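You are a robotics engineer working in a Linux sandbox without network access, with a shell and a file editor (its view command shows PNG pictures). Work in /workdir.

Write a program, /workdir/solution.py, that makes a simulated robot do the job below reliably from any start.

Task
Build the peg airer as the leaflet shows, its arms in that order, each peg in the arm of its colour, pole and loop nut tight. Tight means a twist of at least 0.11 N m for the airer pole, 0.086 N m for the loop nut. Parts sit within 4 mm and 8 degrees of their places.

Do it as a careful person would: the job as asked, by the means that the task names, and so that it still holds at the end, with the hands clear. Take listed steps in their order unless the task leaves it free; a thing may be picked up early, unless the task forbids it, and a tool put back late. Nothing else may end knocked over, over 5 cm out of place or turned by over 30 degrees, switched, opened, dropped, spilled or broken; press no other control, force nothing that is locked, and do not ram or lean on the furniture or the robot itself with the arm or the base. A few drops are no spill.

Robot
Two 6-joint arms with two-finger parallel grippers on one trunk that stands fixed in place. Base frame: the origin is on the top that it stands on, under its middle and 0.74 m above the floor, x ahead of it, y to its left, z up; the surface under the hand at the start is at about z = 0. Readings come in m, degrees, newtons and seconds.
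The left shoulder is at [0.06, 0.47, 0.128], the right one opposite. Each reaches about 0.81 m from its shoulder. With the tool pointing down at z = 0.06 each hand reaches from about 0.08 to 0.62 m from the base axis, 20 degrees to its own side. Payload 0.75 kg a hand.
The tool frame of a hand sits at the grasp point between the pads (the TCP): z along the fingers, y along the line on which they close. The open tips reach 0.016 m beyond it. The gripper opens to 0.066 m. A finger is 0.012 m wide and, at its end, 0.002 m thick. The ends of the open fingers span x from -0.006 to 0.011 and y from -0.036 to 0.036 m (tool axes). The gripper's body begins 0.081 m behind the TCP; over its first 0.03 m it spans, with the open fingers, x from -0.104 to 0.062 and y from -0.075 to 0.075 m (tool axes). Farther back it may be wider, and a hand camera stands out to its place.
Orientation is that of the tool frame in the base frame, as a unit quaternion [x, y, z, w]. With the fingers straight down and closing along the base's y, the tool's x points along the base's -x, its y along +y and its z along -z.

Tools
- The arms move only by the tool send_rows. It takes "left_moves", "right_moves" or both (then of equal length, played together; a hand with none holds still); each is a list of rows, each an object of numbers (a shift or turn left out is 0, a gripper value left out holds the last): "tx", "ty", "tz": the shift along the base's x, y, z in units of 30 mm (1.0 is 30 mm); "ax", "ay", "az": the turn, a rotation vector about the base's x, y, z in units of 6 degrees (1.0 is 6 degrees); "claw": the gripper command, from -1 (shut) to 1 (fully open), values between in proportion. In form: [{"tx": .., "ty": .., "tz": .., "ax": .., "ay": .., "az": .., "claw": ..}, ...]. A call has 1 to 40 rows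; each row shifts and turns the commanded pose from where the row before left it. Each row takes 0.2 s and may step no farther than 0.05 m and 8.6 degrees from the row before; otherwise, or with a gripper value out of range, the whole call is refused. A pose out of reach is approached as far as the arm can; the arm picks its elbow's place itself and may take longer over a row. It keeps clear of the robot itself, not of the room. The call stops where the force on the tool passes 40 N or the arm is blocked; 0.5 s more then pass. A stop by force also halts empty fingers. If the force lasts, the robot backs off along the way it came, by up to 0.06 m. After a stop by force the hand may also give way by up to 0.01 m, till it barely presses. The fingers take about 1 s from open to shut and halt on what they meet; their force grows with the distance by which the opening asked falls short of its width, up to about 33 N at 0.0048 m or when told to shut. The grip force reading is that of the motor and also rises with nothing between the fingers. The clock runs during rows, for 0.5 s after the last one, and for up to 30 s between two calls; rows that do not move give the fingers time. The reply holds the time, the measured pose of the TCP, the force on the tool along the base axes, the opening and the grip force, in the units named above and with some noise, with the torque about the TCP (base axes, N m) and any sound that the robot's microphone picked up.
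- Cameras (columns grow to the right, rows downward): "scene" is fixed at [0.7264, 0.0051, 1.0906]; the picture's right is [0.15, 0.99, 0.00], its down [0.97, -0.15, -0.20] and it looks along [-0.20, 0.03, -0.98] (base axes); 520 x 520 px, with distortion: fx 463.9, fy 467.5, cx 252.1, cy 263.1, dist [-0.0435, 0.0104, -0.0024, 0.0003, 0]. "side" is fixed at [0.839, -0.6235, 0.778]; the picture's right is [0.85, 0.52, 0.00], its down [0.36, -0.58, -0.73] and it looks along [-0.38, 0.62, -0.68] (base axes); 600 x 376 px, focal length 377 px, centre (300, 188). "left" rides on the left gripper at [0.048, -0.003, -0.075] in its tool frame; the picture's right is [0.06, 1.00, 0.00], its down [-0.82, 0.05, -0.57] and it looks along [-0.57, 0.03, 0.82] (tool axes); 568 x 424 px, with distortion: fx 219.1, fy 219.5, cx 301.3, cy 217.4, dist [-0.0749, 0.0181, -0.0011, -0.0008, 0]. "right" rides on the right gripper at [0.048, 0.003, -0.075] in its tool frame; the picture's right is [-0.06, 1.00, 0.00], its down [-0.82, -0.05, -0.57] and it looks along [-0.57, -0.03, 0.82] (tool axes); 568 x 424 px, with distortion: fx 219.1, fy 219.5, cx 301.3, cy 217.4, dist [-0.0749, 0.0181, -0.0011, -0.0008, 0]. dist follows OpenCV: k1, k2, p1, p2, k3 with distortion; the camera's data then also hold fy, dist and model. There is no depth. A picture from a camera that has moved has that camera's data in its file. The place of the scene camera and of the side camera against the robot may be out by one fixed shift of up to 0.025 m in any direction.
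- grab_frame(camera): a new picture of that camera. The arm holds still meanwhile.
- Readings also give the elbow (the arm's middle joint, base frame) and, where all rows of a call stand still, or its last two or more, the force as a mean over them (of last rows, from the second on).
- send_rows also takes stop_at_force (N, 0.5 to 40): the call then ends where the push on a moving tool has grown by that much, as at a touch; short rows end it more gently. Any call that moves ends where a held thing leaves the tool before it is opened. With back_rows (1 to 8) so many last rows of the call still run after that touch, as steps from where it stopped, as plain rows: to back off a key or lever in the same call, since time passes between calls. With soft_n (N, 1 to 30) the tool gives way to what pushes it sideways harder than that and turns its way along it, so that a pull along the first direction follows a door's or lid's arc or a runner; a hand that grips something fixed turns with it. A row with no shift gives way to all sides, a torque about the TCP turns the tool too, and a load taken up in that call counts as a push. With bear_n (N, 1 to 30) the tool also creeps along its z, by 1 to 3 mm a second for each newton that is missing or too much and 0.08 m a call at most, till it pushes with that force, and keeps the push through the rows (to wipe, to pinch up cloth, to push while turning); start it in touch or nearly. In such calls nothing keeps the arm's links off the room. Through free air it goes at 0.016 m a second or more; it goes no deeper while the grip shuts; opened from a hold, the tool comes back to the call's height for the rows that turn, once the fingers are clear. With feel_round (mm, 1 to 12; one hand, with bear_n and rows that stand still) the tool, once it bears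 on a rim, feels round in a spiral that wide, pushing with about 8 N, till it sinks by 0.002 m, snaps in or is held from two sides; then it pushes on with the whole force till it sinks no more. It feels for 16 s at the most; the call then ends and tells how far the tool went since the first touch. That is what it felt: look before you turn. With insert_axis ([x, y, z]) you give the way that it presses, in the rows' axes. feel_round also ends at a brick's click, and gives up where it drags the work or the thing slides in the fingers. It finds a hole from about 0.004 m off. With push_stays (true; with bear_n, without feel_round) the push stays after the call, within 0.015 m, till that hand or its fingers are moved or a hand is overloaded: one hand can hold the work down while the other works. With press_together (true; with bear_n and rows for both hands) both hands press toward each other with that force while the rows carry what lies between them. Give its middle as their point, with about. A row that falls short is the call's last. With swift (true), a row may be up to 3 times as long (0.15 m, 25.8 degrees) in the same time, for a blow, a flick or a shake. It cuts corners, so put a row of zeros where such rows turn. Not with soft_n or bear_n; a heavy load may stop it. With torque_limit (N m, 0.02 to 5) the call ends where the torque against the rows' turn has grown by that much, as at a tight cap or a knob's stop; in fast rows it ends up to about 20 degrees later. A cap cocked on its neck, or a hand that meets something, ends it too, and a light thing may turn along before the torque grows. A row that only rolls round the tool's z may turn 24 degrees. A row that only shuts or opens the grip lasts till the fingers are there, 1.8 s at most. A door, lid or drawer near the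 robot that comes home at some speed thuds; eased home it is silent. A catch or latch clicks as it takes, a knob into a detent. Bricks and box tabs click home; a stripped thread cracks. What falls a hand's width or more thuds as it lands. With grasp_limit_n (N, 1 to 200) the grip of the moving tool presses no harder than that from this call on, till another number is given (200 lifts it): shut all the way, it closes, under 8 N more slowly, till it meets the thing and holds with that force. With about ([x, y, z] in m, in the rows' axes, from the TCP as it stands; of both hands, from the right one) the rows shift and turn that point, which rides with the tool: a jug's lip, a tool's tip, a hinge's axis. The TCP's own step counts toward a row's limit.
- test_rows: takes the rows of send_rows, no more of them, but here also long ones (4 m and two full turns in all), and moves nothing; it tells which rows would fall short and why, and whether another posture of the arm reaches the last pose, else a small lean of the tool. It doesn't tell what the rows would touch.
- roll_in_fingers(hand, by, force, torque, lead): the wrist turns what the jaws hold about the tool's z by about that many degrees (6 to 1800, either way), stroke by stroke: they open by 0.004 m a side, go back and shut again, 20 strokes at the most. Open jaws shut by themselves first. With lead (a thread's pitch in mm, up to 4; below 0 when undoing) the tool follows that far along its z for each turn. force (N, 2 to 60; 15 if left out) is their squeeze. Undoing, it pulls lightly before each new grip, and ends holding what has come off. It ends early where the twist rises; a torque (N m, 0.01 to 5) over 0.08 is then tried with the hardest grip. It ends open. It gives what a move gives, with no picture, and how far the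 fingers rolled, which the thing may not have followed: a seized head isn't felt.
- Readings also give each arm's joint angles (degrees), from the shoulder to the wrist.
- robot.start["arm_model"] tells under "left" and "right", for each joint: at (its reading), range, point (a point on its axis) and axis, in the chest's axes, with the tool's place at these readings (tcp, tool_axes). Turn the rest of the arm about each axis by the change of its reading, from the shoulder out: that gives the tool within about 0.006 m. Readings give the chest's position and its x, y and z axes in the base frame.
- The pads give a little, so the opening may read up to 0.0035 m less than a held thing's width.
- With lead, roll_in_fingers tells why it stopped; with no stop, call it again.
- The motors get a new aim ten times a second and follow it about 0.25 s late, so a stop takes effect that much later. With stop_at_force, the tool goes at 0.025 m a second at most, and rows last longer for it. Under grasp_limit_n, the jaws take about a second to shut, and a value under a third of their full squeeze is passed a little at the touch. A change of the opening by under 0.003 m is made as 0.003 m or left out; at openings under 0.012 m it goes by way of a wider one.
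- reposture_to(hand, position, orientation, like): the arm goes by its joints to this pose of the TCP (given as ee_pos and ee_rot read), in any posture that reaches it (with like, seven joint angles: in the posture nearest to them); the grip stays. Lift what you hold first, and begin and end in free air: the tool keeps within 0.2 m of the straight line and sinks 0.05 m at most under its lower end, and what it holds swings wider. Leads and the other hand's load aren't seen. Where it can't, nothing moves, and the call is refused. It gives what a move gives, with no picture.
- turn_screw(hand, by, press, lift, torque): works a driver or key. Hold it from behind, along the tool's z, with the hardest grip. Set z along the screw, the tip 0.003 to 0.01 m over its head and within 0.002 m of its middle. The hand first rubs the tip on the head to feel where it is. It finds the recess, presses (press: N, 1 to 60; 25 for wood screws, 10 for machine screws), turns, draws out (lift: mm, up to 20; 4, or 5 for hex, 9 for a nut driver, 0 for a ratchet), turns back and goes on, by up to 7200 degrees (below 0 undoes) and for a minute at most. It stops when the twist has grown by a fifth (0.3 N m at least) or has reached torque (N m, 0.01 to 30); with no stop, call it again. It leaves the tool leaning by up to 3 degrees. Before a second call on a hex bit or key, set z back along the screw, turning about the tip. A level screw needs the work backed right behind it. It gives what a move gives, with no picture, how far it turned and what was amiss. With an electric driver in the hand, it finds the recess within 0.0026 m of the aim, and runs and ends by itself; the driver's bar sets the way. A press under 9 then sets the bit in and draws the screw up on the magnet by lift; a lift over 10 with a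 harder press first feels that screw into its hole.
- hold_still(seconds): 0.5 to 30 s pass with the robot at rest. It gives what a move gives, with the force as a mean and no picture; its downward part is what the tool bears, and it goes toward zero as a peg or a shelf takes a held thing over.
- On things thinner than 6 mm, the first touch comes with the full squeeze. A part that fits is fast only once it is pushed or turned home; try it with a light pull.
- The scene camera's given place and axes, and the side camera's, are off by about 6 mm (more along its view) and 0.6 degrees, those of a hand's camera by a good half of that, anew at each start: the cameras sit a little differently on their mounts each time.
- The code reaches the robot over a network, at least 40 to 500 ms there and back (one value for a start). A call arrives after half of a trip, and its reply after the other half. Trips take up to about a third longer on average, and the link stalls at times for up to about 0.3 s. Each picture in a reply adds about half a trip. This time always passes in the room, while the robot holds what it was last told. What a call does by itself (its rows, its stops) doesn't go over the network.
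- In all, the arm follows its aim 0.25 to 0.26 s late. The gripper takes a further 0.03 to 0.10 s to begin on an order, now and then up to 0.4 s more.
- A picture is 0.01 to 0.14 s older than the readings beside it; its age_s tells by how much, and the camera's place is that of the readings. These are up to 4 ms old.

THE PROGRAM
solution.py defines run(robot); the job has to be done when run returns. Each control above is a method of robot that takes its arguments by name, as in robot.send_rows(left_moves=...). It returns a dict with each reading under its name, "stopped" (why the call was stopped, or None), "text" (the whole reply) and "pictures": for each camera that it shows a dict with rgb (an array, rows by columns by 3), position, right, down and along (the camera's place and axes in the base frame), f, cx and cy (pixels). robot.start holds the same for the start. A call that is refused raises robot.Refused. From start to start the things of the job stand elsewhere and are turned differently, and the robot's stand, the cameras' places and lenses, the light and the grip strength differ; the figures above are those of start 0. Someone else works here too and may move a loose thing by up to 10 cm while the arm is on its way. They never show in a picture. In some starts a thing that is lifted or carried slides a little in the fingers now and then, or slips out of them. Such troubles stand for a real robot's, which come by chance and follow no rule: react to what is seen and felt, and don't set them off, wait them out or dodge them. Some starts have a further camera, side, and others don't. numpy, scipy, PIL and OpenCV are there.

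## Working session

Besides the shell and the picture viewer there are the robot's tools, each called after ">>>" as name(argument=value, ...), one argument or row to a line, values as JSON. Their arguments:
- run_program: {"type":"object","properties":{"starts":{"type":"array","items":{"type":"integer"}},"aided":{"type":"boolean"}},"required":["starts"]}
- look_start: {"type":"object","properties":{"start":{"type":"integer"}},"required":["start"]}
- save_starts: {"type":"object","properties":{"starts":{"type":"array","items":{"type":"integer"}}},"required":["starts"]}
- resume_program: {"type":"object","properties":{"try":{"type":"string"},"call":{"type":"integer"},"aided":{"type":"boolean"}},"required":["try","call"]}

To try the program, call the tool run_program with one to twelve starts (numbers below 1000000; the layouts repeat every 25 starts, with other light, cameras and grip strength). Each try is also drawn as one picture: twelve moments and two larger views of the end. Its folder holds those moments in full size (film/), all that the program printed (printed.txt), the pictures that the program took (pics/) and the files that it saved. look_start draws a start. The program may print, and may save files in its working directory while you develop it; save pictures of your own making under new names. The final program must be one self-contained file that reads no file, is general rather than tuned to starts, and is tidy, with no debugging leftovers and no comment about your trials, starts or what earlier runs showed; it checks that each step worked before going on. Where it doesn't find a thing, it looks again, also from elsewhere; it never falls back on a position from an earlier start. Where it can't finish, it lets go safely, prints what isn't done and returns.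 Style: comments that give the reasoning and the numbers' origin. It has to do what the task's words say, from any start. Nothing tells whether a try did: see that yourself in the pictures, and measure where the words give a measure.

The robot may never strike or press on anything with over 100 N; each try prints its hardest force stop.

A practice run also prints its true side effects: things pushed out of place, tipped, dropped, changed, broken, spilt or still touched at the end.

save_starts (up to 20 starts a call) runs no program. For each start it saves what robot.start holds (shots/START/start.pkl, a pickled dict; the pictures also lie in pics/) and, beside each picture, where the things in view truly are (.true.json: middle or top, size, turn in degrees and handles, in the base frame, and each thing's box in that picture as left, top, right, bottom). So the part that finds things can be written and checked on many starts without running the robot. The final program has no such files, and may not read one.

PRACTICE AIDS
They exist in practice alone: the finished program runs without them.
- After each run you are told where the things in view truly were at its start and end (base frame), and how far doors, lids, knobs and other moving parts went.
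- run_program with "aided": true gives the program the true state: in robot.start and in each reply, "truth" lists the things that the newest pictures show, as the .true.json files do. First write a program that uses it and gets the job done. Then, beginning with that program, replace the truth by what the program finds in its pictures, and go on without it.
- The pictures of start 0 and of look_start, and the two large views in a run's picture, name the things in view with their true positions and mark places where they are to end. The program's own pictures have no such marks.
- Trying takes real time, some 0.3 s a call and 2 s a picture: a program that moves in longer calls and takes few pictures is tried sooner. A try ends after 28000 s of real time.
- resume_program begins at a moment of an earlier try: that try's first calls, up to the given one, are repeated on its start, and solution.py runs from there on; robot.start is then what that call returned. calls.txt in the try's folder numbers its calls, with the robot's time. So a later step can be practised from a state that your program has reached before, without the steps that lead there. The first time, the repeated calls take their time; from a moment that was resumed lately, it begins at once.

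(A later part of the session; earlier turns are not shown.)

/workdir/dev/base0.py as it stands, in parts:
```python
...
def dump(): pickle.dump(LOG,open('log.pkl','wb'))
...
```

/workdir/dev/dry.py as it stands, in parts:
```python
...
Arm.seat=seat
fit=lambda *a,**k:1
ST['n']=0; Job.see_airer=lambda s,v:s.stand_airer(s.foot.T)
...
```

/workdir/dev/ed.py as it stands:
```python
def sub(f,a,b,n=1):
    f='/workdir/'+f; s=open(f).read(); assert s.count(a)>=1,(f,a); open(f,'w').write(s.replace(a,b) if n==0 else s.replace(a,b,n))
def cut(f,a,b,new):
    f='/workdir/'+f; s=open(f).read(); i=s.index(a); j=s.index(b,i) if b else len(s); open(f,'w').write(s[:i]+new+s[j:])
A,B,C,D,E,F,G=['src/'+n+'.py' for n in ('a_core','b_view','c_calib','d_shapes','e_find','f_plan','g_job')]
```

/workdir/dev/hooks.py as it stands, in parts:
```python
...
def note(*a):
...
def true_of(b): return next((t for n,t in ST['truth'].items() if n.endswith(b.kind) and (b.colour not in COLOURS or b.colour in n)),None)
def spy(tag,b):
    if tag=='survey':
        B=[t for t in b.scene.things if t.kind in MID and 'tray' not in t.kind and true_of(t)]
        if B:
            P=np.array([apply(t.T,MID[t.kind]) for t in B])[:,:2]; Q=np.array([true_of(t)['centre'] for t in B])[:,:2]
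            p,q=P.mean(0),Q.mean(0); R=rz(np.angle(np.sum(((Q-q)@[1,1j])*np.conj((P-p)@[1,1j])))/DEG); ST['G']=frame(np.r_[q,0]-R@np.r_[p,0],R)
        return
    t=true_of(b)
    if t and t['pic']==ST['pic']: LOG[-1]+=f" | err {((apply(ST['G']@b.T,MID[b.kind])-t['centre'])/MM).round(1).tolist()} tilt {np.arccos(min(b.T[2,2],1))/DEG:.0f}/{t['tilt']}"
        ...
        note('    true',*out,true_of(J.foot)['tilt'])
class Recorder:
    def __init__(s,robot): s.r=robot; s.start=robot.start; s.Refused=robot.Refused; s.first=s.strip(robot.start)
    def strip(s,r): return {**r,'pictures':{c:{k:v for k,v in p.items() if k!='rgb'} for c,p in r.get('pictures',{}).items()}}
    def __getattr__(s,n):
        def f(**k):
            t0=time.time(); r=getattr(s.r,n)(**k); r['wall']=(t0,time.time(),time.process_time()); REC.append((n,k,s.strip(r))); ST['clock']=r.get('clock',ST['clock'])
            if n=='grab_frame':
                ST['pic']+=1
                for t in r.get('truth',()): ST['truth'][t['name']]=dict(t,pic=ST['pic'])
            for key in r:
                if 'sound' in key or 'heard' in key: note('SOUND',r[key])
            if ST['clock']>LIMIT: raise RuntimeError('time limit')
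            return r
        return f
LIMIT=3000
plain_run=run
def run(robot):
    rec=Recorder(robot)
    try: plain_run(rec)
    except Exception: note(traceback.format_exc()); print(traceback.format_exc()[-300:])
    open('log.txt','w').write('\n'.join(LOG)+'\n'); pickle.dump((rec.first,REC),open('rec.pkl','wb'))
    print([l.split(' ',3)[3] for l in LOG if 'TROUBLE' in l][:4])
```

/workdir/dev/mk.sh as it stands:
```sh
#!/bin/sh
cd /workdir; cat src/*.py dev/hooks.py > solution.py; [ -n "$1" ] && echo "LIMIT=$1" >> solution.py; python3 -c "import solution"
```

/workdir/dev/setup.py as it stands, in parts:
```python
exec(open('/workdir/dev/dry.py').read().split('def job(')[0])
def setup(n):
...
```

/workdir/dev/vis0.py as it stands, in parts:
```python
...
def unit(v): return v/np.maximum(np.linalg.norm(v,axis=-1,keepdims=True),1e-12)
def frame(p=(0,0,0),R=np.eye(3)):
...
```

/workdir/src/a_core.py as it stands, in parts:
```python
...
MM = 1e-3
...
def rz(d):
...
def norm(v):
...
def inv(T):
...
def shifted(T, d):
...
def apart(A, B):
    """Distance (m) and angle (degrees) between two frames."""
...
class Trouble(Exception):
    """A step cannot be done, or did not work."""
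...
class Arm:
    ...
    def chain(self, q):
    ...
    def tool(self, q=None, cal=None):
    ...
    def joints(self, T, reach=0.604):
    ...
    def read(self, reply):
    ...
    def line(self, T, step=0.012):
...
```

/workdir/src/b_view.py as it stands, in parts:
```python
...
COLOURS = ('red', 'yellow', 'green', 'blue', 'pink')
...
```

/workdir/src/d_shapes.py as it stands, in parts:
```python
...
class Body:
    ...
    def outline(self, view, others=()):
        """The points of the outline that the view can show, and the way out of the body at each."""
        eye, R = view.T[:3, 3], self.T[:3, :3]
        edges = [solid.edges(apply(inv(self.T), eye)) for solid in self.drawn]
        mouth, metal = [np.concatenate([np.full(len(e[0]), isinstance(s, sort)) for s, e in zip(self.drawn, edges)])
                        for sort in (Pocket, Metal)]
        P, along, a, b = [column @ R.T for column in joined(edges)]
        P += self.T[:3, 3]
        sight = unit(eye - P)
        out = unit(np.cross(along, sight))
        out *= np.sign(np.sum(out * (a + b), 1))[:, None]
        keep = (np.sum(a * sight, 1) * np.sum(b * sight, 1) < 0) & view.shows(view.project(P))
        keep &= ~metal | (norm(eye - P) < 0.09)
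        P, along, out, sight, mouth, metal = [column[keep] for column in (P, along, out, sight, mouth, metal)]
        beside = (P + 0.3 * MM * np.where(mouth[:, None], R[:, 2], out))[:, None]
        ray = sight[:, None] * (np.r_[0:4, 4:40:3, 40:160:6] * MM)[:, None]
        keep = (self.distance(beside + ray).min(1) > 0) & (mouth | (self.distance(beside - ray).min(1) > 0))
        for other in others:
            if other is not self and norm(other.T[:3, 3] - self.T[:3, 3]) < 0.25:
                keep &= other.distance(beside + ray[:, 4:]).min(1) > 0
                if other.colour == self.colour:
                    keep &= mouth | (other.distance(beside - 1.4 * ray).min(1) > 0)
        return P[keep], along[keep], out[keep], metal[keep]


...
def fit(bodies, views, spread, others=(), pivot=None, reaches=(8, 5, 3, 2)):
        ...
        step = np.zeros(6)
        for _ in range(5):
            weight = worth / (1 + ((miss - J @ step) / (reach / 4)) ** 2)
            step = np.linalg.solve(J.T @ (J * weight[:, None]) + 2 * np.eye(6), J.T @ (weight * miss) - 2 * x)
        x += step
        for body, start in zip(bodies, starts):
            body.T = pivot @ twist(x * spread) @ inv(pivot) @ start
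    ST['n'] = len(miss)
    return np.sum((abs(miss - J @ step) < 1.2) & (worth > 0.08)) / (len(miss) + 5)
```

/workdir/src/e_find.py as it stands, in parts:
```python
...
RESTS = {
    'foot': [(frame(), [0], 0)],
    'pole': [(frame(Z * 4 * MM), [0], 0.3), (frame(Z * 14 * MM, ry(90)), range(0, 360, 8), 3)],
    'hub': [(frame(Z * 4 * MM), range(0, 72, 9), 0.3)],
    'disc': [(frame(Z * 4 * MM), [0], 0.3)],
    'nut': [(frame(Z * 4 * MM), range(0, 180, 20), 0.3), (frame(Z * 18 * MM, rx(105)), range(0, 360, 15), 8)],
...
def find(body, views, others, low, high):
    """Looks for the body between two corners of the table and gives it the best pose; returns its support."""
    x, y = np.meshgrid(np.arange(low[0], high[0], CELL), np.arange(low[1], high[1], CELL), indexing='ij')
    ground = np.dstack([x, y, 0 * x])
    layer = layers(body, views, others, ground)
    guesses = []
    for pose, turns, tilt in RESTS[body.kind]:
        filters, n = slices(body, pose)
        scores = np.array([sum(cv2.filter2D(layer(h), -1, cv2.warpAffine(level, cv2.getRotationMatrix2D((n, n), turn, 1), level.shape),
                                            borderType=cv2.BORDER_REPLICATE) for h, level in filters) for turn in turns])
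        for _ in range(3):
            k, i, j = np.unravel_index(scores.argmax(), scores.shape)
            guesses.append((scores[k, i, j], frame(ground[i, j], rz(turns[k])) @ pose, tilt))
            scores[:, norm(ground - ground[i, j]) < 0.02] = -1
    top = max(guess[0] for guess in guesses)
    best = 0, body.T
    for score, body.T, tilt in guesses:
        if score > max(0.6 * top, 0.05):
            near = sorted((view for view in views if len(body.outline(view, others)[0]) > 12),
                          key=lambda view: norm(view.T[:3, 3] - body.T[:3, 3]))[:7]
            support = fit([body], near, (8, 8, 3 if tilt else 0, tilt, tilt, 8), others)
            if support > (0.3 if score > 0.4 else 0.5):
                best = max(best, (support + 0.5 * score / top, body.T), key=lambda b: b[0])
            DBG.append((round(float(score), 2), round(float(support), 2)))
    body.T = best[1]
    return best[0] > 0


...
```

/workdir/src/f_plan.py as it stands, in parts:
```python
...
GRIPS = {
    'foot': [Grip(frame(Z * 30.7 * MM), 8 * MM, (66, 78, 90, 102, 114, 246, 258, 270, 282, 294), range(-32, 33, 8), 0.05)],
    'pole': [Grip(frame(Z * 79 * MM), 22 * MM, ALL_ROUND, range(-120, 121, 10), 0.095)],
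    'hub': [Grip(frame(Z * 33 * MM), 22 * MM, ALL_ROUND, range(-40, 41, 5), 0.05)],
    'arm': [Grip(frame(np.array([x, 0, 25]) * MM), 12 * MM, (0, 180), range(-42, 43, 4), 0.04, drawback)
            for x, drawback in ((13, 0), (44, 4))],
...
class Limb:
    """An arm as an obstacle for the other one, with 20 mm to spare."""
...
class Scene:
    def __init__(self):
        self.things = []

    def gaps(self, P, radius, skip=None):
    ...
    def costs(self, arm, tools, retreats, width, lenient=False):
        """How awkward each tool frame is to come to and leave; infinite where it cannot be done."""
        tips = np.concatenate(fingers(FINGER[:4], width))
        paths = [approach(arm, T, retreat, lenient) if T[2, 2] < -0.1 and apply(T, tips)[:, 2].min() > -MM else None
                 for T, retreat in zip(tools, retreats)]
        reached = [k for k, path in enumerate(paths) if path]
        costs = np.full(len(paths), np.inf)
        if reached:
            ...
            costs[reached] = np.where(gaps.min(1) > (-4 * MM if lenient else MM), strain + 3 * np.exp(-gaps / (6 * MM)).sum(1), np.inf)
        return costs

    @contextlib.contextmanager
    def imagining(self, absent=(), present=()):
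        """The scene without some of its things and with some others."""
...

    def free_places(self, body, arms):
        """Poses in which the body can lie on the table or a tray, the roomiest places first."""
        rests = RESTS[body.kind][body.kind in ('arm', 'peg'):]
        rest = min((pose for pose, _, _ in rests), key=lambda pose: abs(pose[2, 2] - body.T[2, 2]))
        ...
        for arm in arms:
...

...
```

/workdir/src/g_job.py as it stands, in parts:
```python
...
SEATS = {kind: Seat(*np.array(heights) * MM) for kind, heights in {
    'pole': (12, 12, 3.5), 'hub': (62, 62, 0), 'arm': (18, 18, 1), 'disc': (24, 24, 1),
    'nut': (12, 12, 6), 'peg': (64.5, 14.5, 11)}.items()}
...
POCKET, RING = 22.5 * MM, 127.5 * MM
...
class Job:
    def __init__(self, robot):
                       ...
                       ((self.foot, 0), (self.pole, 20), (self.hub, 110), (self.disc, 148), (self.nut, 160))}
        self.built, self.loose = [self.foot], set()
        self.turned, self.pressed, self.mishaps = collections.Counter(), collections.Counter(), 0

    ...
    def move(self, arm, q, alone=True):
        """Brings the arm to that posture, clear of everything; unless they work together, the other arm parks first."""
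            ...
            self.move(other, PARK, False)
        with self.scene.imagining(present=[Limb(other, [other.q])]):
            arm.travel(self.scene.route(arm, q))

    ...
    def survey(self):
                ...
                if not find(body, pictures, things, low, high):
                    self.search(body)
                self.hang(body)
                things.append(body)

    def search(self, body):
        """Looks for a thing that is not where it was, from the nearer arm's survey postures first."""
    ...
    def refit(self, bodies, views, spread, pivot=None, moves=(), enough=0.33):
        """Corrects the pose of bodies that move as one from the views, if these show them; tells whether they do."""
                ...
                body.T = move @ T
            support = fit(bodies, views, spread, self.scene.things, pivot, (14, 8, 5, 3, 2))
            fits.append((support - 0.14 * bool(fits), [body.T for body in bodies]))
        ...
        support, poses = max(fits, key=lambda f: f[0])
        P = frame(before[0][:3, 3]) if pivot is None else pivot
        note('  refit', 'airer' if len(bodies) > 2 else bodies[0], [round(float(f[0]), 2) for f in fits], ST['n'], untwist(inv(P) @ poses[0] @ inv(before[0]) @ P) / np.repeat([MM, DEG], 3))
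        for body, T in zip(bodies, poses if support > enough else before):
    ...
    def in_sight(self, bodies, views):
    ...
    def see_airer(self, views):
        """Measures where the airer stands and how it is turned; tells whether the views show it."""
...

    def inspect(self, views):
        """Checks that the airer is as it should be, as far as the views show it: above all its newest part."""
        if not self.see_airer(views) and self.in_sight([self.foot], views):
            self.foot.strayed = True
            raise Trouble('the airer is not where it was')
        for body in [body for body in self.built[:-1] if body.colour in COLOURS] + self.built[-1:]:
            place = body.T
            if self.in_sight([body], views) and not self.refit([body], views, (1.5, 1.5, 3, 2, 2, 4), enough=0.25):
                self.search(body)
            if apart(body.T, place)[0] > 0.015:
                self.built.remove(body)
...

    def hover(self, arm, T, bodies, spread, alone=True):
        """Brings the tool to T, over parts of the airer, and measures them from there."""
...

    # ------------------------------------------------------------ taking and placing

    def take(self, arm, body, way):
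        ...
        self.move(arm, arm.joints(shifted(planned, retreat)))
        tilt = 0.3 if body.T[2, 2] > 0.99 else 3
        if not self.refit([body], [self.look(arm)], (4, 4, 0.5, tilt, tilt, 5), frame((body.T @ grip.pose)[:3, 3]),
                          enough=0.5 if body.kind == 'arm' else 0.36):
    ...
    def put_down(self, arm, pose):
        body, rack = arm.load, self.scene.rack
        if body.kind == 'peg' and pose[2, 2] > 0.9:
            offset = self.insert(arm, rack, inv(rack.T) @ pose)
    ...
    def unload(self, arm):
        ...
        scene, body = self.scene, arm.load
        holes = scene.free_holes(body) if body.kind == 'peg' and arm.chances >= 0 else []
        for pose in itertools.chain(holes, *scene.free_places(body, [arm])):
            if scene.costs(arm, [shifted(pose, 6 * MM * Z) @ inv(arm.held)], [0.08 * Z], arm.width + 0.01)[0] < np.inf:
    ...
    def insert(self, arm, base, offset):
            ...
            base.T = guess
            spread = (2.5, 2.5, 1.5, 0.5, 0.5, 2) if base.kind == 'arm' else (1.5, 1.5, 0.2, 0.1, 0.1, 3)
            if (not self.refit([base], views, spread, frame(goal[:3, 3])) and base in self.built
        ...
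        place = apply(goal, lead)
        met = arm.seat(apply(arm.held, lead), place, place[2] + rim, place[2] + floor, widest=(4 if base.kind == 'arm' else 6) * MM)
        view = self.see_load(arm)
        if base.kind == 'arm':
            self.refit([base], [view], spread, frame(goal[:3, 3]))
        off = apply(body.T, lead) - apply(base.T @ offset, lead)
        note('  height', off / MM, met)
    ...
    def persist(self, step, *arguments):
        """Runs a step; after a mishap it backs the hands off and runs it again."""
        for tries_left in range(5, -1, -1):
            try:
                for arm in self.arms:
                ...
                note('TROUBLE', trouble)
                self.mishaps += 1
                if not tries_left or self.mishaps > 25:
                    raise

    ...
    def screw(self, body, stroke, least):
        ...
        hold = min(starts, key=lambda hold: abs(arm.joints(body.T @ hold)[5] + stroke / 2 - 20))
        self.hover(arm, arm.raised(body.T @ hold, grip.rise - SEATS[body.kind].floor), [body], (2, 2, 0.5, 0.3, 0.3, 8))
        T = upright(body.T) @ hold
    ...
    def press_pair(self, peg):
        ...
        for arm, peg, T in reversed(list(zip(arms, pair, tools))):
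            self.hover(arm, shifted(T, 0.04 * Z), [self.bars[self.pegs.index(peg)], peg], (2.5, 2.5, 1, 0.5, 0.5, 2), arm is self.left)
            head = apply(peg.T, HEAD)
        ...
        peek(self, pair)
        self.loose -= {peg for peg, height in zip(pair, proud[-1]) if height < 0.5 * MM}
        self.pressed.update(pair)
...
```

```bash
cd /workdir && cat > /tmp/e.py <<'E'
exec(open('/workdir/dev/ed.py').read())
cut(D,"        for other in others:\n            if other is not self and norm","        return P[keep], along[keep]","""        near = [other for other in others if other is not self and norm(other.T[:3, 3] - self.T[:3, 3]) < 0.25]
        for other in near:
            keep &= other.distance(beside + ray[:, 4:]).min(1) > 0
        alike = np.array([other.colour == self.colour for other in near])
        if alike.any():
            shaded = np.array([np.sum(np.cumsum(other.distance(beside - 1.4 * ray) < 0, 1) > 0, 1) for other in near])
            keep &= mouth | (shaded.max(0) == 0) | ~alike[shaded.argmax(0)]
""")
sub(D,"""    return np.sum((abs(miss - J @ step) < 1.2) & (worth > 0.08)) / (len(miss) + 5)""","""    return np.sum((abs(miss - J @ step) < 1.2) & (worth > 0.08)) / (len(miss) + 5), len(miss) + 5""")
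sub(E,"            support = fit([body], near,","            support, _ = fit([body], near,")
sub('dev/dry.py',"fit=lambda *a,**k:1","fit=lambda *a,**k:(1,50)\nJob.in_sight=lambda s,b,v:True")
cut(G,"            support = fit(bodies, views, spread, self.scene.things","        P = frame(before[0][:3, 3])","""            support, count = fit(bodies, views, spread, self.scene.things, pivot, (14, 8, 5, 3, 2))
            fits.append(((support - 0.2) * count - (0.13 * fits[0][2] if fits else 0), support, count, [body.T for body in bodies]))
            if fits[0][1] > 0.8:
                break
        _, support, _, poses = max(fits, key=lambda f: f[0])
""")
sub(G,"[round(float(f[0]), 2) for f in fits], ST['n'],","float(support), [round(f[0]) for f in fits] if len(fits) > 1 else '', fits[0][2] - 5,")
sub(G,"""        tilt = 0.3 if body.T[2, 2] > 0.99 else 3
        if not self.refit([body], [self.look(arm)], (4,""","""        views, tilt = [self.look(arm)], 0.3 if body.T[2, 2] > 0.99 else 3
        if not self.in_sight([body], views):
            arm.line(shifted(planned, 0.03 * unit(retreat)))
            views.append(self.look(arm))
        if not self.refit([body], views, (4,""")
# shunned
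sub(F,"        self.things = []\n","        self.things, self.shunned = [], []\n")
sub(F,"""np.inf)
        return costs

    @contextlib""","""np.inf)
            for k, T in itertools.product(reached, self.shunned):
                distance, angle = apart(tools[k], T)
                costs[k] += 3 * (distance < 0.1) * max(1 - angle / 25, 0)
        return costs

    @contextlib""")
sub(G,"""        with self.scene.imagining(present=[Limb(other, [other.q])]):
""","""        self.bound_for = arm.tool(q)
        with self.scene.imagining(present=[Limb(other, [other.q])]):
""")
sub(G,"""        for tries_left in range(5, -1, -1):
""","""        self.scene.shunned = []
        for tries_left in range(5, -1, -1):
""")
sub(G,"""                self.mishaps += 1
""","""                self.mishaps += 1
                self.scene.shunned.append(self.bound_for)
""")
sub(G,"        self.built, self.loose = [self.foot], set()\n","        self.built, self.loose, self.bound_for = [self.foot], set(), frame()\n")
sub(G,"""            self.search(body)
            return False
""","""            self.scene.shunned.append(planned)
            self.search(body)
            return False
""")
# unload standing
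sub(F,"""    def free_places(self, body, arms):""","""    def free_places(self, body, arms, standing=False):""")
sub(F,"""        rests = RESTS[body.kind][body.kind in ('arm', 'peg'):]""","""        rests = RESTS[body.kind][body.kind == 'arm' or body.kind == 'peg' and not standing:]""")
sub(G,"if body.kind == 'peg' and pose[2, 2] > 0.9:","if body.kind == 'peg' and pose[2, 2] > 0.9 and pose[2, 3] > 8 * MM:")
sub(G,"""body.kind == 'peg' and arm.chances >= 0 else []
        for pose in itertools.chain(holes, *scene.free_places(body, [arm])):""","""body.kind == 'peg' and arm.chances > -2 else []
        for pose in itertools.chain(holes, *scene.free_places(body, [arm]), *scene.free_places(body, [arm], True)):""")
# bars
sub(G,"""    def inspect(self, views):""",'''    def see_bar(self, bar, views):
        """Measures where a bar's ring is, with its peg if that is in."""
        peg = self.pegs[self.bars.index(bar)]
        swings = [bar.T @ frame(R=rz(turn)) @ inv(bar.T) for turn in (-6, -3, 3, 6)]
        return self.refit([bar] + [peg] * (peg in self.built), views, (2, 3, 1.5, 0.5, 0.5, 2), bar.T @ frame(RING * X), swings)

    def inspect(self, views):''')
cut(G,"    def hover(self","    # ------------------------------------------------------------ taking",'''    def hover(self, arm, T, body, alone=True):
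        """Brings the tool to T, over a part of the airer, and measures that part from there."""
        self.move(arm, arm.joints(T), alone)
        before, views = body.T, [self.look(arm)]
        self.see_airer(views)
        seen = (self.see_bar(self.bars[self.pegs.index(body)], views) if body.kind == 'peg' else
                self.refit([body], views, (2, 2, 0.5, 0.3, 0.3, 8), body.T @ GRIPS[body.kind][0].pose))
        if not seen or apart(body.T, before)[0] > 0.02:
            self.foot.strayed = True
            raise Trouble(f'the {body} is not where it was')

''')
sub(G,"grip.rise - SEATS[body.kind].floor), [body], (2, 2, 0.5, 0.3, 0.3, 8))","grip.rise - SEATS[body.kind].floor), body)")
sub(G,"[self.bars[self.pegs.index(peg)], peg], (2.5, 2.5, 1, 0.5, 0.5, 2), arm is self.left)","peg, arm is self.left)")
cut(G,"            spread = (2.5, 2.5, 1.5, 0.5, 0.5, 2) if base.kind","                self.foot.strayed = True\n                raise Trouble('the airer is not where it was')\n            goal","""            seen = (self.see_bar(base, views) if base.kind == 'arm' else
                    self.refit([base], views, (1.5, 1.5, 0.2, 0.1, 0.1, 3), frame(goal[:3, 3])))
            if not seen and base in self.built and self.in_sight([base], views) and not self.see_airer(views):
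""")
sub(G,"            self.refit([base], [view], spread, frame(goal[:3, 3]))\n","            self.see_bar(base, [view])\n")
sub(G,"place[2] + floor, widest=(4 if base.kind == 'arm' else 6) * MM)","place[2] + floor,\n                       (4.5 if body.kind == 'arm' else 7) * MM, (4 if base.kind == 'arm' else 6) * MM)")
sub(G,"if height < 0.5 * MM}","if -3.5 * MM < height < 0.5 * MM}")
sub(G,"""            if self.in_sight([body], views) and not self.refit([body], views, (1.5, 1.5, 3, 2, 2, 4), enough=0.25):
""","""            swings = [self.foot.T @ frame(R=rz(turn)) @ inv(self.foot.T) for turn in (-3, 3) if body.colour in COLOURS]
            if self.in_sight([body], views) and not self.refit([body], views, (1.5, 1.5, 3, 2, 2, 4), None, swings, 0.25):
""")
sub(G,"            if apart(body.T, place)[0] > 0.015:","            if apart(body.T, place)[0] > (0.025 if body.kind == 'peg' else 0.015):")
H='dev/hooks.py'
sub(H,"""            p,q=P.mean(0),Q.mean(0);""","""            ok=norm(P-Q-np.median(P-Q,0))<.02; note('survey wrong',[(str(t),(t.T[:3,3]/MM).round().tolist(),round(t.T[2,2],2),true_of(t)['centre']) for t,o in zip(B,ok) if not o]); P,Q=P[ok],Q[ok]
            p,q=P.mean(0),Q.mean(0);""")
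sub(H,"""                ST['pic']+=1
""","""                ST['pic']+=1; IMG.append(jpg(r['pictures'][k['camera']]['rgb']))
""")
sub(H,"class Recorder:","""IMG=[]; SNAP=[]
def jpg(rgb): return cv2.imencode('.jpg',np.ascontiguousarray(rgb[:,:,::-1]),[cv2.IMWRITE_JPEG_QUALITY,96,cv2.IMWRITE_JPEG_SAMPLING_FACTOR,cv2.IMWRITE_JPEG_SAMPLING_FACTOR_444])[1]
plain_look=Job.look
def look(J,arm):
    import sys
    v=plain_look(J,arm); f=sys._getframe(1)
    SNAP.append(dict(by=(f.f_code.co_name,f.f_back.f_code.co_name),things=[(t.kind,t.colour,t.T) for t in J.scene.things],built=[str(b) for b in J.built],loose=[str(b) for b in J.loose],load=arm.load and str(arm.load),gripped=arm.gripped,cal=[a.cal for a in J.arms],G=ST['G']))
    return v
Job.look=look
class Recorder:""")
sub(H,"""    print([l.split""","""    IMG[:0]=[jpg(robot.start['pictures'][n]['rgb']) for n in ('left','right')]; pickle.dump(SNAP,open('snap.pkl','wb'))
    for i in range(0,len(IMG),120): pickle.dump(IMG[i:i+120],open(f'img{i//120}.pkl','wb'))
    print([l.split""")
sub(H,"LIMIT=3000","LIMIT=2400")
E
python3 /tmp/e.py && sh dev/mk.sh && cat cache/*121.dry | head -20; grep -B3 -A3 TROUBLE cache/*105.dry | head; time python3 dev/dry.py 121 105
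```

```text
spot [378.  47.   0.]
near yellow peg 91.61 True
  via yellow peg [372.02 363.11   9.5 ] 1.0 9.12 8 0.03 0 False
near green peg 80.36 True
  via green peg [232.68 358.87   8.  ] 0.09 8.63 -40 0.03 0 False
  route [-42.6   38.17  55.27 -32.26 116.18 -48.41] [ -91.55   -5.16  145.98   35.96   73.45 -145.67] [36.74 -0.05 40.   40.   40.   40.   40.   40.   40.   40.   40.   40.   40.   40.   40.   40.   40.   40.   40.  ] [40 18  0  0  0  0  0  0  0  0  0  0  0  0  0  0  0  0  0]
TROUBLE the left arm has no clear way
near green peg 174.46 True
  via green peg [232.68 358.87   8.  ] 0.09 10.41 48 0.03 0 False
TROUBLE the left arm cannot follow a line
TROUBLE there is no safe place for the green peg
TROUBLE there is no safe place for the green peg
TROUBLE there is no safe place for the green peg
TROUBLE there is no safe place for the green peg  direct slate disc 6.53 15 (0.008, False) 0 False
  direct white nut 7.21 10 (0.008, False) 0 False
  direct red peg 5.87 48 (0.008, False) 1 False
TROUBLE the left arm cannot follow a line
  direct yellow peg 2.84 24 (0.008, False) 1 False
  direct green peg 2.6 8 (0.008, False) 0 False
  direct blue peg 4.52 16 (0.008, False) 1 False
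105 t57 OK via 2 ['TROUBLE the left arm cannot follow a line', 'press blue peg red peg [2.25 2.04 2.22 7.22] [25, 45]', 'press pink peg yellow peg [ inf 1.18  inf 1.21] [25, 25]', 'press pink peg green peg [7.22 2.22  inf 1.18] [25, 25]']
121 t91 FAIL there is no safe place for the green peg via 3 ['TROUBLE the left arm has no clear way', 'TROUBLE the left arm cannot follow a line', 'TROUBLE there is no safe place for the green peg']
real	1m31.867s
user	2m25.872s
sys	0m2.473s
```

```bash
cd /workdir && wc -l src/*.py && cat src/a_core.py
```

```text
  351 src/a_core.py
   94 src/b_view.py
   76 src/c_calib.py
  201 src/d_shapes.py
  113 src/e_find.py
  281 src/f_plan.py
  638 src/g_job.py
 1754 total
import collections
import contextlib
import functools
import itertools

import cv2
import numpy as np
from scipy.spatial import Delaunay, KDTree
from scipy.spatial.transform import Rotation

MM = 1e-3
DEG = np.pi / 180
X, Y, Z = np.eye(3)


# ---------------------------------------------------------------- frames

def rx(d):
    c, s = np.cos(d * DEG), np.sin(d * DEG)
    return np.array([[1, 0, 0], [0, c, -s], [0, s, c]])


def ry(d):
    c, s = np.cos(d * DEG), np.sin(d * DEG)
    return np.array([[c, 0, s], [0, 1, 0], [-s, 0, c]])


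def rz(d):
    c, s = np.cos(d * DEG), np.sin(d * DEG)
    return np.array([[c, -s, 0], [s, c, 0], [0, 0, 1]])


def norm(v):
    return np.sqrt(np.sum(np.square(v), -1))


def unit(v):
    return v / np.maximum(norm(v), 1e-12)[..., None]


def wrap(d, period=360):
    return (d + period / 2) % period - period / 2


def bearing(v):
    return np.arctan2(v[1], v[0]) / DEG


def frame(p=(0, 0, 0), R=np.eye(3)):
    T = np.eye(4)
    T[:3, :3], T[:3, 3] = R, p
    return T


def inv(T):
    return frame(-T[:3, :3].T @ T[:3, 3], T[:3, :3].T)


def apply(T, P):
    return np.asarray(P) @ T[:3, :3].T + T[:3, 3]


def twist(x):
    """The frame of a shift x[:3] and a rotation vector x[3:]."""
    return frame(x[:3], cv2.Rodrigues(np.array(x[3:], float))[0])


def untwist(T):
    return np.r_[T[:3, 3], Rotation.from_matrix(T[:3, :3]).as_rotvec()]


def shifted(T, d):
    return frame(d) @ T


def between(A, B, t):
    turn = Rotation.from_matrix(B[:3, :3] @ A[:3, :3].T).as_rotvec()
    return frame(A[:3, 3] + (B[:3, 3] - A[:3, 3]) * t, cv2.Rodrigues(turn * t)[0] @ A[:3, :3])


def apart(A, B):
    """Distance (m) and angle (degrees) between two frames."""
    d = untwist(inv(A) @ B)
    return norm(d[:3]), norm(d[3:]) / DEG


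def pointing(heading, lean=0, roll=0):
    """Tool axes with the fingers down, their tips swung out by lean toward heading, the camera underneath."""
    return rz(heading) @ ry(180 - lean) @ rz(roll)


# ---------------------------------------------------------------- the arms

UPPER_ARM, FOREARM, HAND = np.array([0.05955, 0, 0.3]), 0.3, 0.1997
LOWEST = np.array([-175, -104, 2, -175, -105, -175.])
HIGHEST = np.array([175, 70, 178, 175, 126, 175.])
PLAY = np.array([0.15, 1.3, 0.3, 0.12, 0.35, 0.33])
STIFFNESS = np.array([3.5, 3.8, 4.5, 1.6, 2.8, 1.6])
PACE = np.array([4.5, 4.5, 6, 11, 11, 11])
JOINT = np.eye(6)
OPEN = 0.066


class Trouble(Exception):
    """A step cannot be done, or did not work."""


def burden(q):
    """The factor on each joint's play and sag: the shoulder's grow with the moment of the arm's weight."""
    moment = 1.8 * np.sin((q[1] + 11) * DEG) + np.sin((q[1] + q[2]) * DEG)
    return np.array([1, (abs(moment) + 0.5) / 2.8, 1, 1, 1, 1])


class Arm:
    def __init__(self, robot, name, first):
        self.robot, self.name = robot, name
        self.sign = -1 if name == 'left' else 1
        self.shoulder = np.array([0.06, -0.47 * self.sign, 0.128])
        self.cal, self.mount = np.zeros(17), None
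        self.load = self.grip = self.gripped = self.held = self.retreat = None
        self.chances = 0
        self.sag = np.array([0, 1.5, 0, 0, 0.3, 0.])
        self.way = np.zeros(6)
        self.read(first)
        self.aim = self.q

    def chain(self, q):
        R0 = rz(q[0])
        R1 = R0 @ ry(q[1])
        R2 = R1 @ ry(q[2])
        R3 = R2 @ rz(q[3])
        R = R3 @ ry(q[4]) @ rz(q[5])
        elbow = self.shoulder + R1 @ UPPER_ARM
        wrist = elbow + R2[:, 2] * FOREARM
        pivots = np.array([self.shoulder, self.shoulder, elbow, wrist, wrist, wrist])
        axes = np.array([Z, R1[:, 1], R2[:, 1], R3[:, 2], R3[:, 1], R[:, 2]])
        return frame(wrist + R[:, 2] * HAND, R), pivots, axes

    def nominal(self, q):
        return self.chain(q)[0]

    def stand(self, cal):
        return frame(self.shoulder) @ twist(np.r_[cal[:5], 0]) @ frame(-self.shoulder)

    def tool(self, q=None, cal=None):
        q, cal = self.q if q is None else q, self.cal if cal is None else cal
        return self.stand(cal) @ self.nominal(q + cal[5:11] / DEG)

    def camera(self, q, cal=None):
        cal = self.cal if cal is None else cal
        return self.tool(q, cal) @ self.mount @ twist(cal[11:])

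    def joints(self, T, reach=0.604):
        T = inv(self.stand(self.cal)) @ T
        w = T[:3, 3] - T[:3, 2] * HAND - self.shoulder
        if not 0.22 < norm(w) < reach:
            return None
        upper, crook = norm(UPPER_ARM), np.arctan2(UPPER_ARM[0], UPPER_ARM[2])
        bend = np.arccos((w @ w - upper ** 2 - FOREARM ** 2) / (2 * upper * FOREARM))
        lift = np.arctan2(norm(w[:2]), w[2]) - np.arctan2(FOREARM * np.sin(bend), upper + FOREARM * np.cos(bend))
        M = (rz(bearing(w)) @ ry((lift + bend) / DEG)).T @ T[:3, :3]
        q = np.array([bearing(w), (lift - crook) / DEG, (bend + crook) / DEG, bearing(M[:2, 2]),
                      np.arccos(min(M[2, 2], 1)) / DEG, bearing(M[2, :2] * [-1, 1])])
        both = np.array([q, q - self.cal[5:11] / DEG])
        return both[1] if np.all((both > LOWEST + 3) & (both < HIGHEST - 3)) else None

    def raised(self, T, height):
        """The tool frame T raised by that height, and leant as far as it takes to stay well within reach."""
        across = np.cross(unit((T[:3, 3] - self.shoulder) * [1, 1, 0]), Z)
        for lean in range(0, 60, 2):
            above = frame(T[:3, 3] + height * Z, cv2.Rodrigues(across * lean * DEG)[0] @ T[:3, :3])
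            if norm(apply(above, -HAND * Z) - self.shoulder) < 0.59:
                break
        return above

    def read(self, reply):
        self.reply = reply
        s = self.sign
        q = np.array(reply[self.name + '_joint angles'])[[0, 1, 3, 4, 5, 6]] * [s, 1, 1, s, 1, s]
        T, pivots, axes = self.chain(q)
        turn = Rotation.from_quat(reply[self.name + '_ee_rot']) * Rotation.from_matrix(T[:3, :3].T)
        miss = np.r_[(reply[self.name + '_ee_pos'] - T[:3, 3]) / 1e-4, turn.as_rotvec() / 1e-3, np.zeros(6)]
        J = np.r_[np.cross(axes, T[:3, 3] - pivots).T * DEG / 1e-4, axes.T * DEG / 1e-3, np.eye(6) / 0.03]
        self.q = q + np.linalg.lstsq(J, miss, rcond=None)[0]
        self.width = reply[self.name + '_gripper_width']

    def send(self, rows):
        for i in range(0, len(rows), 40):
            try:
                self.read(self.robot.send_rows(**{self.name + '_moves': rows[i:i + 40]}))
                stopped = self.reply['stopped'] or any(words in self.reply['text'] for words in ('now the measured', 'out of reach'))
            except self.robot.Refused:
                stopped = True
            if stopped:
                note('STOP', self.reply['stopped'], self.reply['text'].split('clock')[0])
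                self.anchor()
            if self.load and self.width < self.grip.width / 2:
                lost, self.load = self.load, None
                lost.T, lost.strayed = self.tool() @ self.held, True
                raise Trouble(f'the {lost} left the fingers')
            if stopped:
                raise Trouble(f'the {self.name} arm was stopped')

    def steer(self, aims, rest=0, most=8.4):
        rows = []
        for aim in aims:
            A, B = self.nominal(self.aim), self.nominal(aim)
            shift, turn = B[:3, 3] - A[:3, 3], Rotation.from_matrix(B[:3, :3] @ A[:3, :3].T).as_rotvec(degrees=True)
            n = int(max(norm(shift) / 0.048, norm(turn) / most)) + 1
            rows += [dict(zip(('tx', 'ty', 'tz', 'ax', 'ay', 'az'), (np.r_[shift / 0.03, turn / 6] / n).tolist()))] * n
            self.aim = aim
        self.send(rows + [{'tx': 0.0}] * rest)

    def roll(self, degrees, lowering=0):
        shares = [0] * bool(np.any(lowering)) + [0.5] * bool(abs(degrees) > 90) + [1]
        self.steer([self.aim + lowering + JOINT[5] * degrees * share for share in shares], most=23.9)

    def aims(self, path):
        if any(q is None for q in path):
            raise Trouble(f'the {self.name} arm does not reach')
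        aims, before = [], self.q
        for q in path:
            self.way = np.clip(self.way + (q - before) / 0.1, -1, 1)
            aims.append(q + (self.way * PLAY - self.sag) * burden(q))
            before = q
        return aims

    def follow(self, path):
        self.steer(self.aims(path), 2)
        self.sag += 0.7 * np.clip(self.q - path[-1], -1.5, 1.5) * burden(self.q)

    def anchor(self):
        self.aim = self.q - self.sag * burden(self.q)
        T = self.nominal(self.aim)
        try:
            self.read(self.robot.reposture_to(hand=self.name, position=T[:3, 3].tolist(),
                                              orientation=Rotation.from_matrix(T[:3, :3]).as_quat().tolist(),
                                              like=list(self.reply[self.name + '_joint angles'])))
        except self.robot.Refused:
            self.aim = self.q
        self.way = np.zeros(6)

    def travel(self, path):
        rows = np.r_[0, np.cumsum(np.max(abs(np.diff(path, axis=0)) / PACE, 1))]
        n = int(1.5 * rows[-1]) + 2
        t = np.arange(1, n + 1) / n
        eased = rows[-1] * (t - 0.7 * np.sin(2 * np.pi * t) / (2 * np.pi))
        self.follow(np.transpose([np.interp(eased, rows, angles) for angles in np.transpose(path)]))
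        if max(abs(self.q - path[-1])) > 12:
            self.anchor()
            raise Trouble(f'the {self.name} arm did not get there')

    def line(self, T, step=0.012):
        here = self.tool()
        distance, angle = apart(here, T)
        n = int(max(distance / step, angle / 5)) + 1
        path = [self.joints(between(here, T, k / n)) for k in range(1, n + 1)]
        if any(q is None for q in path) or abs(np.diff([self.q] + path, axis=0)).max() > 25:
            raise Trouble(f'the {self.name} arm cannot follow a line')
        self.follow(path)

    def joint_step(self, shift, turn=(0, 0, 0)):
        T, pivots, axes = self.chain(self.q)
        return np.linalg.solve(np.r_[np.cross(axes, T[:3, 3] - pivots).T, axes.T] * DEG, np.r_[shift, turn])

    def lowering(self, depth, way=None):
        step = depth / norm(self.tool()[:2, 3] - self.shoulder[:2]) / DEG
        way = np.sign(step) if way is None else way
        slack = (way - self.way[1]) * PLAY * burden(self.q) * 0.85
        self.way[1] = way
        return JOINT[1] * (slack + step)

    def sink(self, depth):
        self.steer([self.aim + self.lowering(depth)], 1)

    def settle(self, point, place, across=1.1 * MM, height=2 * MM):
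        idle = np.zeros(3)
        for k in range(12):
            here = apply(self.tool(), point)
            miss, patience = place - here, max(1, k / 3)
            if abs(miss[2]) > height * np.sqrt(patience):
                step = 0.7 * miss * Z
                self.sink(-step[2])
            elif norm(miss[:2]) > across * patience:
                step = 0.7 * miss * [1, 1, 0]
                self.steer([self.aim + self.joint_step(step)], 1)
            else:
                break
            idle += step - (apply(self.tool(), point) - here)
            if norm(idle) > 0.025:
                raise Trouble(f'the {self.name} hand is held up')
        note('  settle', k, (apply(self.tool(), point) - place) / MM)

    def seat(self, point, place, rim, floor, press=7 * MM, widest=7 * MM):
        here = apply(self.tool(), point)
        place, bottom = np.array(place[:2]), place[2] - 7 * MM
        wanted = here[2]
        radius, phase, offset = 0, 0, np.zeros(3)
        per_metre = JOINT[1] / norm(here[:2] - self.shoulder[:2]) / DEG
        slack = self.lowering(0.1 * MM)
        trace = []
        for _ in range(90):
            inside = here[2] < rim - 4 * MM
            stalled = here[2] - wanted > press
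            if here[2] < bottom or stalled and (here[2] < floor + 2.5 * MM or radius > widest):
                break
            if inside:
                place += 0.3 * (here[:2] - place)
            aim = self.aim + slack + self.joint_step(np.r_[place - here[:2], 0] * (0.25 if stalled else 0.5))
            slack = 0
            if stalled:
                radius = max(radius + 0.25 * MM, 1.5 * MM)
                aims = []
                for _ in range(2):
                    phase += 55
                    aim = aim + self.joint_step(rz(phase) @ X * radius - offset)
                    offset = rz(phase) @ X * radius
                    aims.append(aim)
            else:
                aim, radius, offset = aim - self.joint_step(offset), 0, np.zeros(3)
                room = min(wanted, here[2]) - (floor if inside else rim)
                if room > 14 * MM and here[2] - wanted < 3 * MM:
                    wanted -= 6 * MM
                    aims = [aim + self.joint_step(-6 * MM * Z * k / 2) for k in (1, 2)]
                else:
                    wanted -= 2.5 * MM
                    aims = [aim + per_metre * 2.5 * MM]
            self.steer(aims)
            here = apply(self.tool(), point)
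            wanted = min(wanted, here[2])
            trace.append(np.round(np.r_[here[:2] - place, here[2] - rim, radius] / MM, 1).tolist())
        note('  seat', len(trace), [t[2] for t in trace[::2]], trace[-1], 'floor', (floor - rim) / MM)
        self.steer([self.aim - per_metre * (here[2] - wanted) - self.joint_step(offset)])
        return stalled

    def pressing(self, point, forces):
        """Bears down on what the point touches with one force after the other; yields the point's height after each."""
        aim, start = self.aim, apply(self.tool(), point)
        per_metre = JOINT[1] / norm(start[:2] - self.shoulder[:2]) / DEG
        for force in forces:
            _, pivots, axes = self.chain(self.q)
            here = apply(self.tool(), point)
            aim = aim + self.joint_step(0.5 * (start - here) * [1, 1, 0])
            loaded = aim + per_metre * (start - here)[2] - np.cross(axes, here - pivots)[:, 2] * force / STIFFNESS
            self.steer([loaded + self.joint_step(offset) for offset in circle(6) * 1.5 * MM] + [loaded])
            note('    bear', self.name, force, (apply(self.tool(), point) - start) / MM, self.reply[self.name + '_ft_force'])
            yield apply(self.tool(), point)[2]

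    def jaws(self, width):
        self.send([{'claw': float(np.clip(2 * width / OPEN - 1, -1, 1))}])
        return self.width
```

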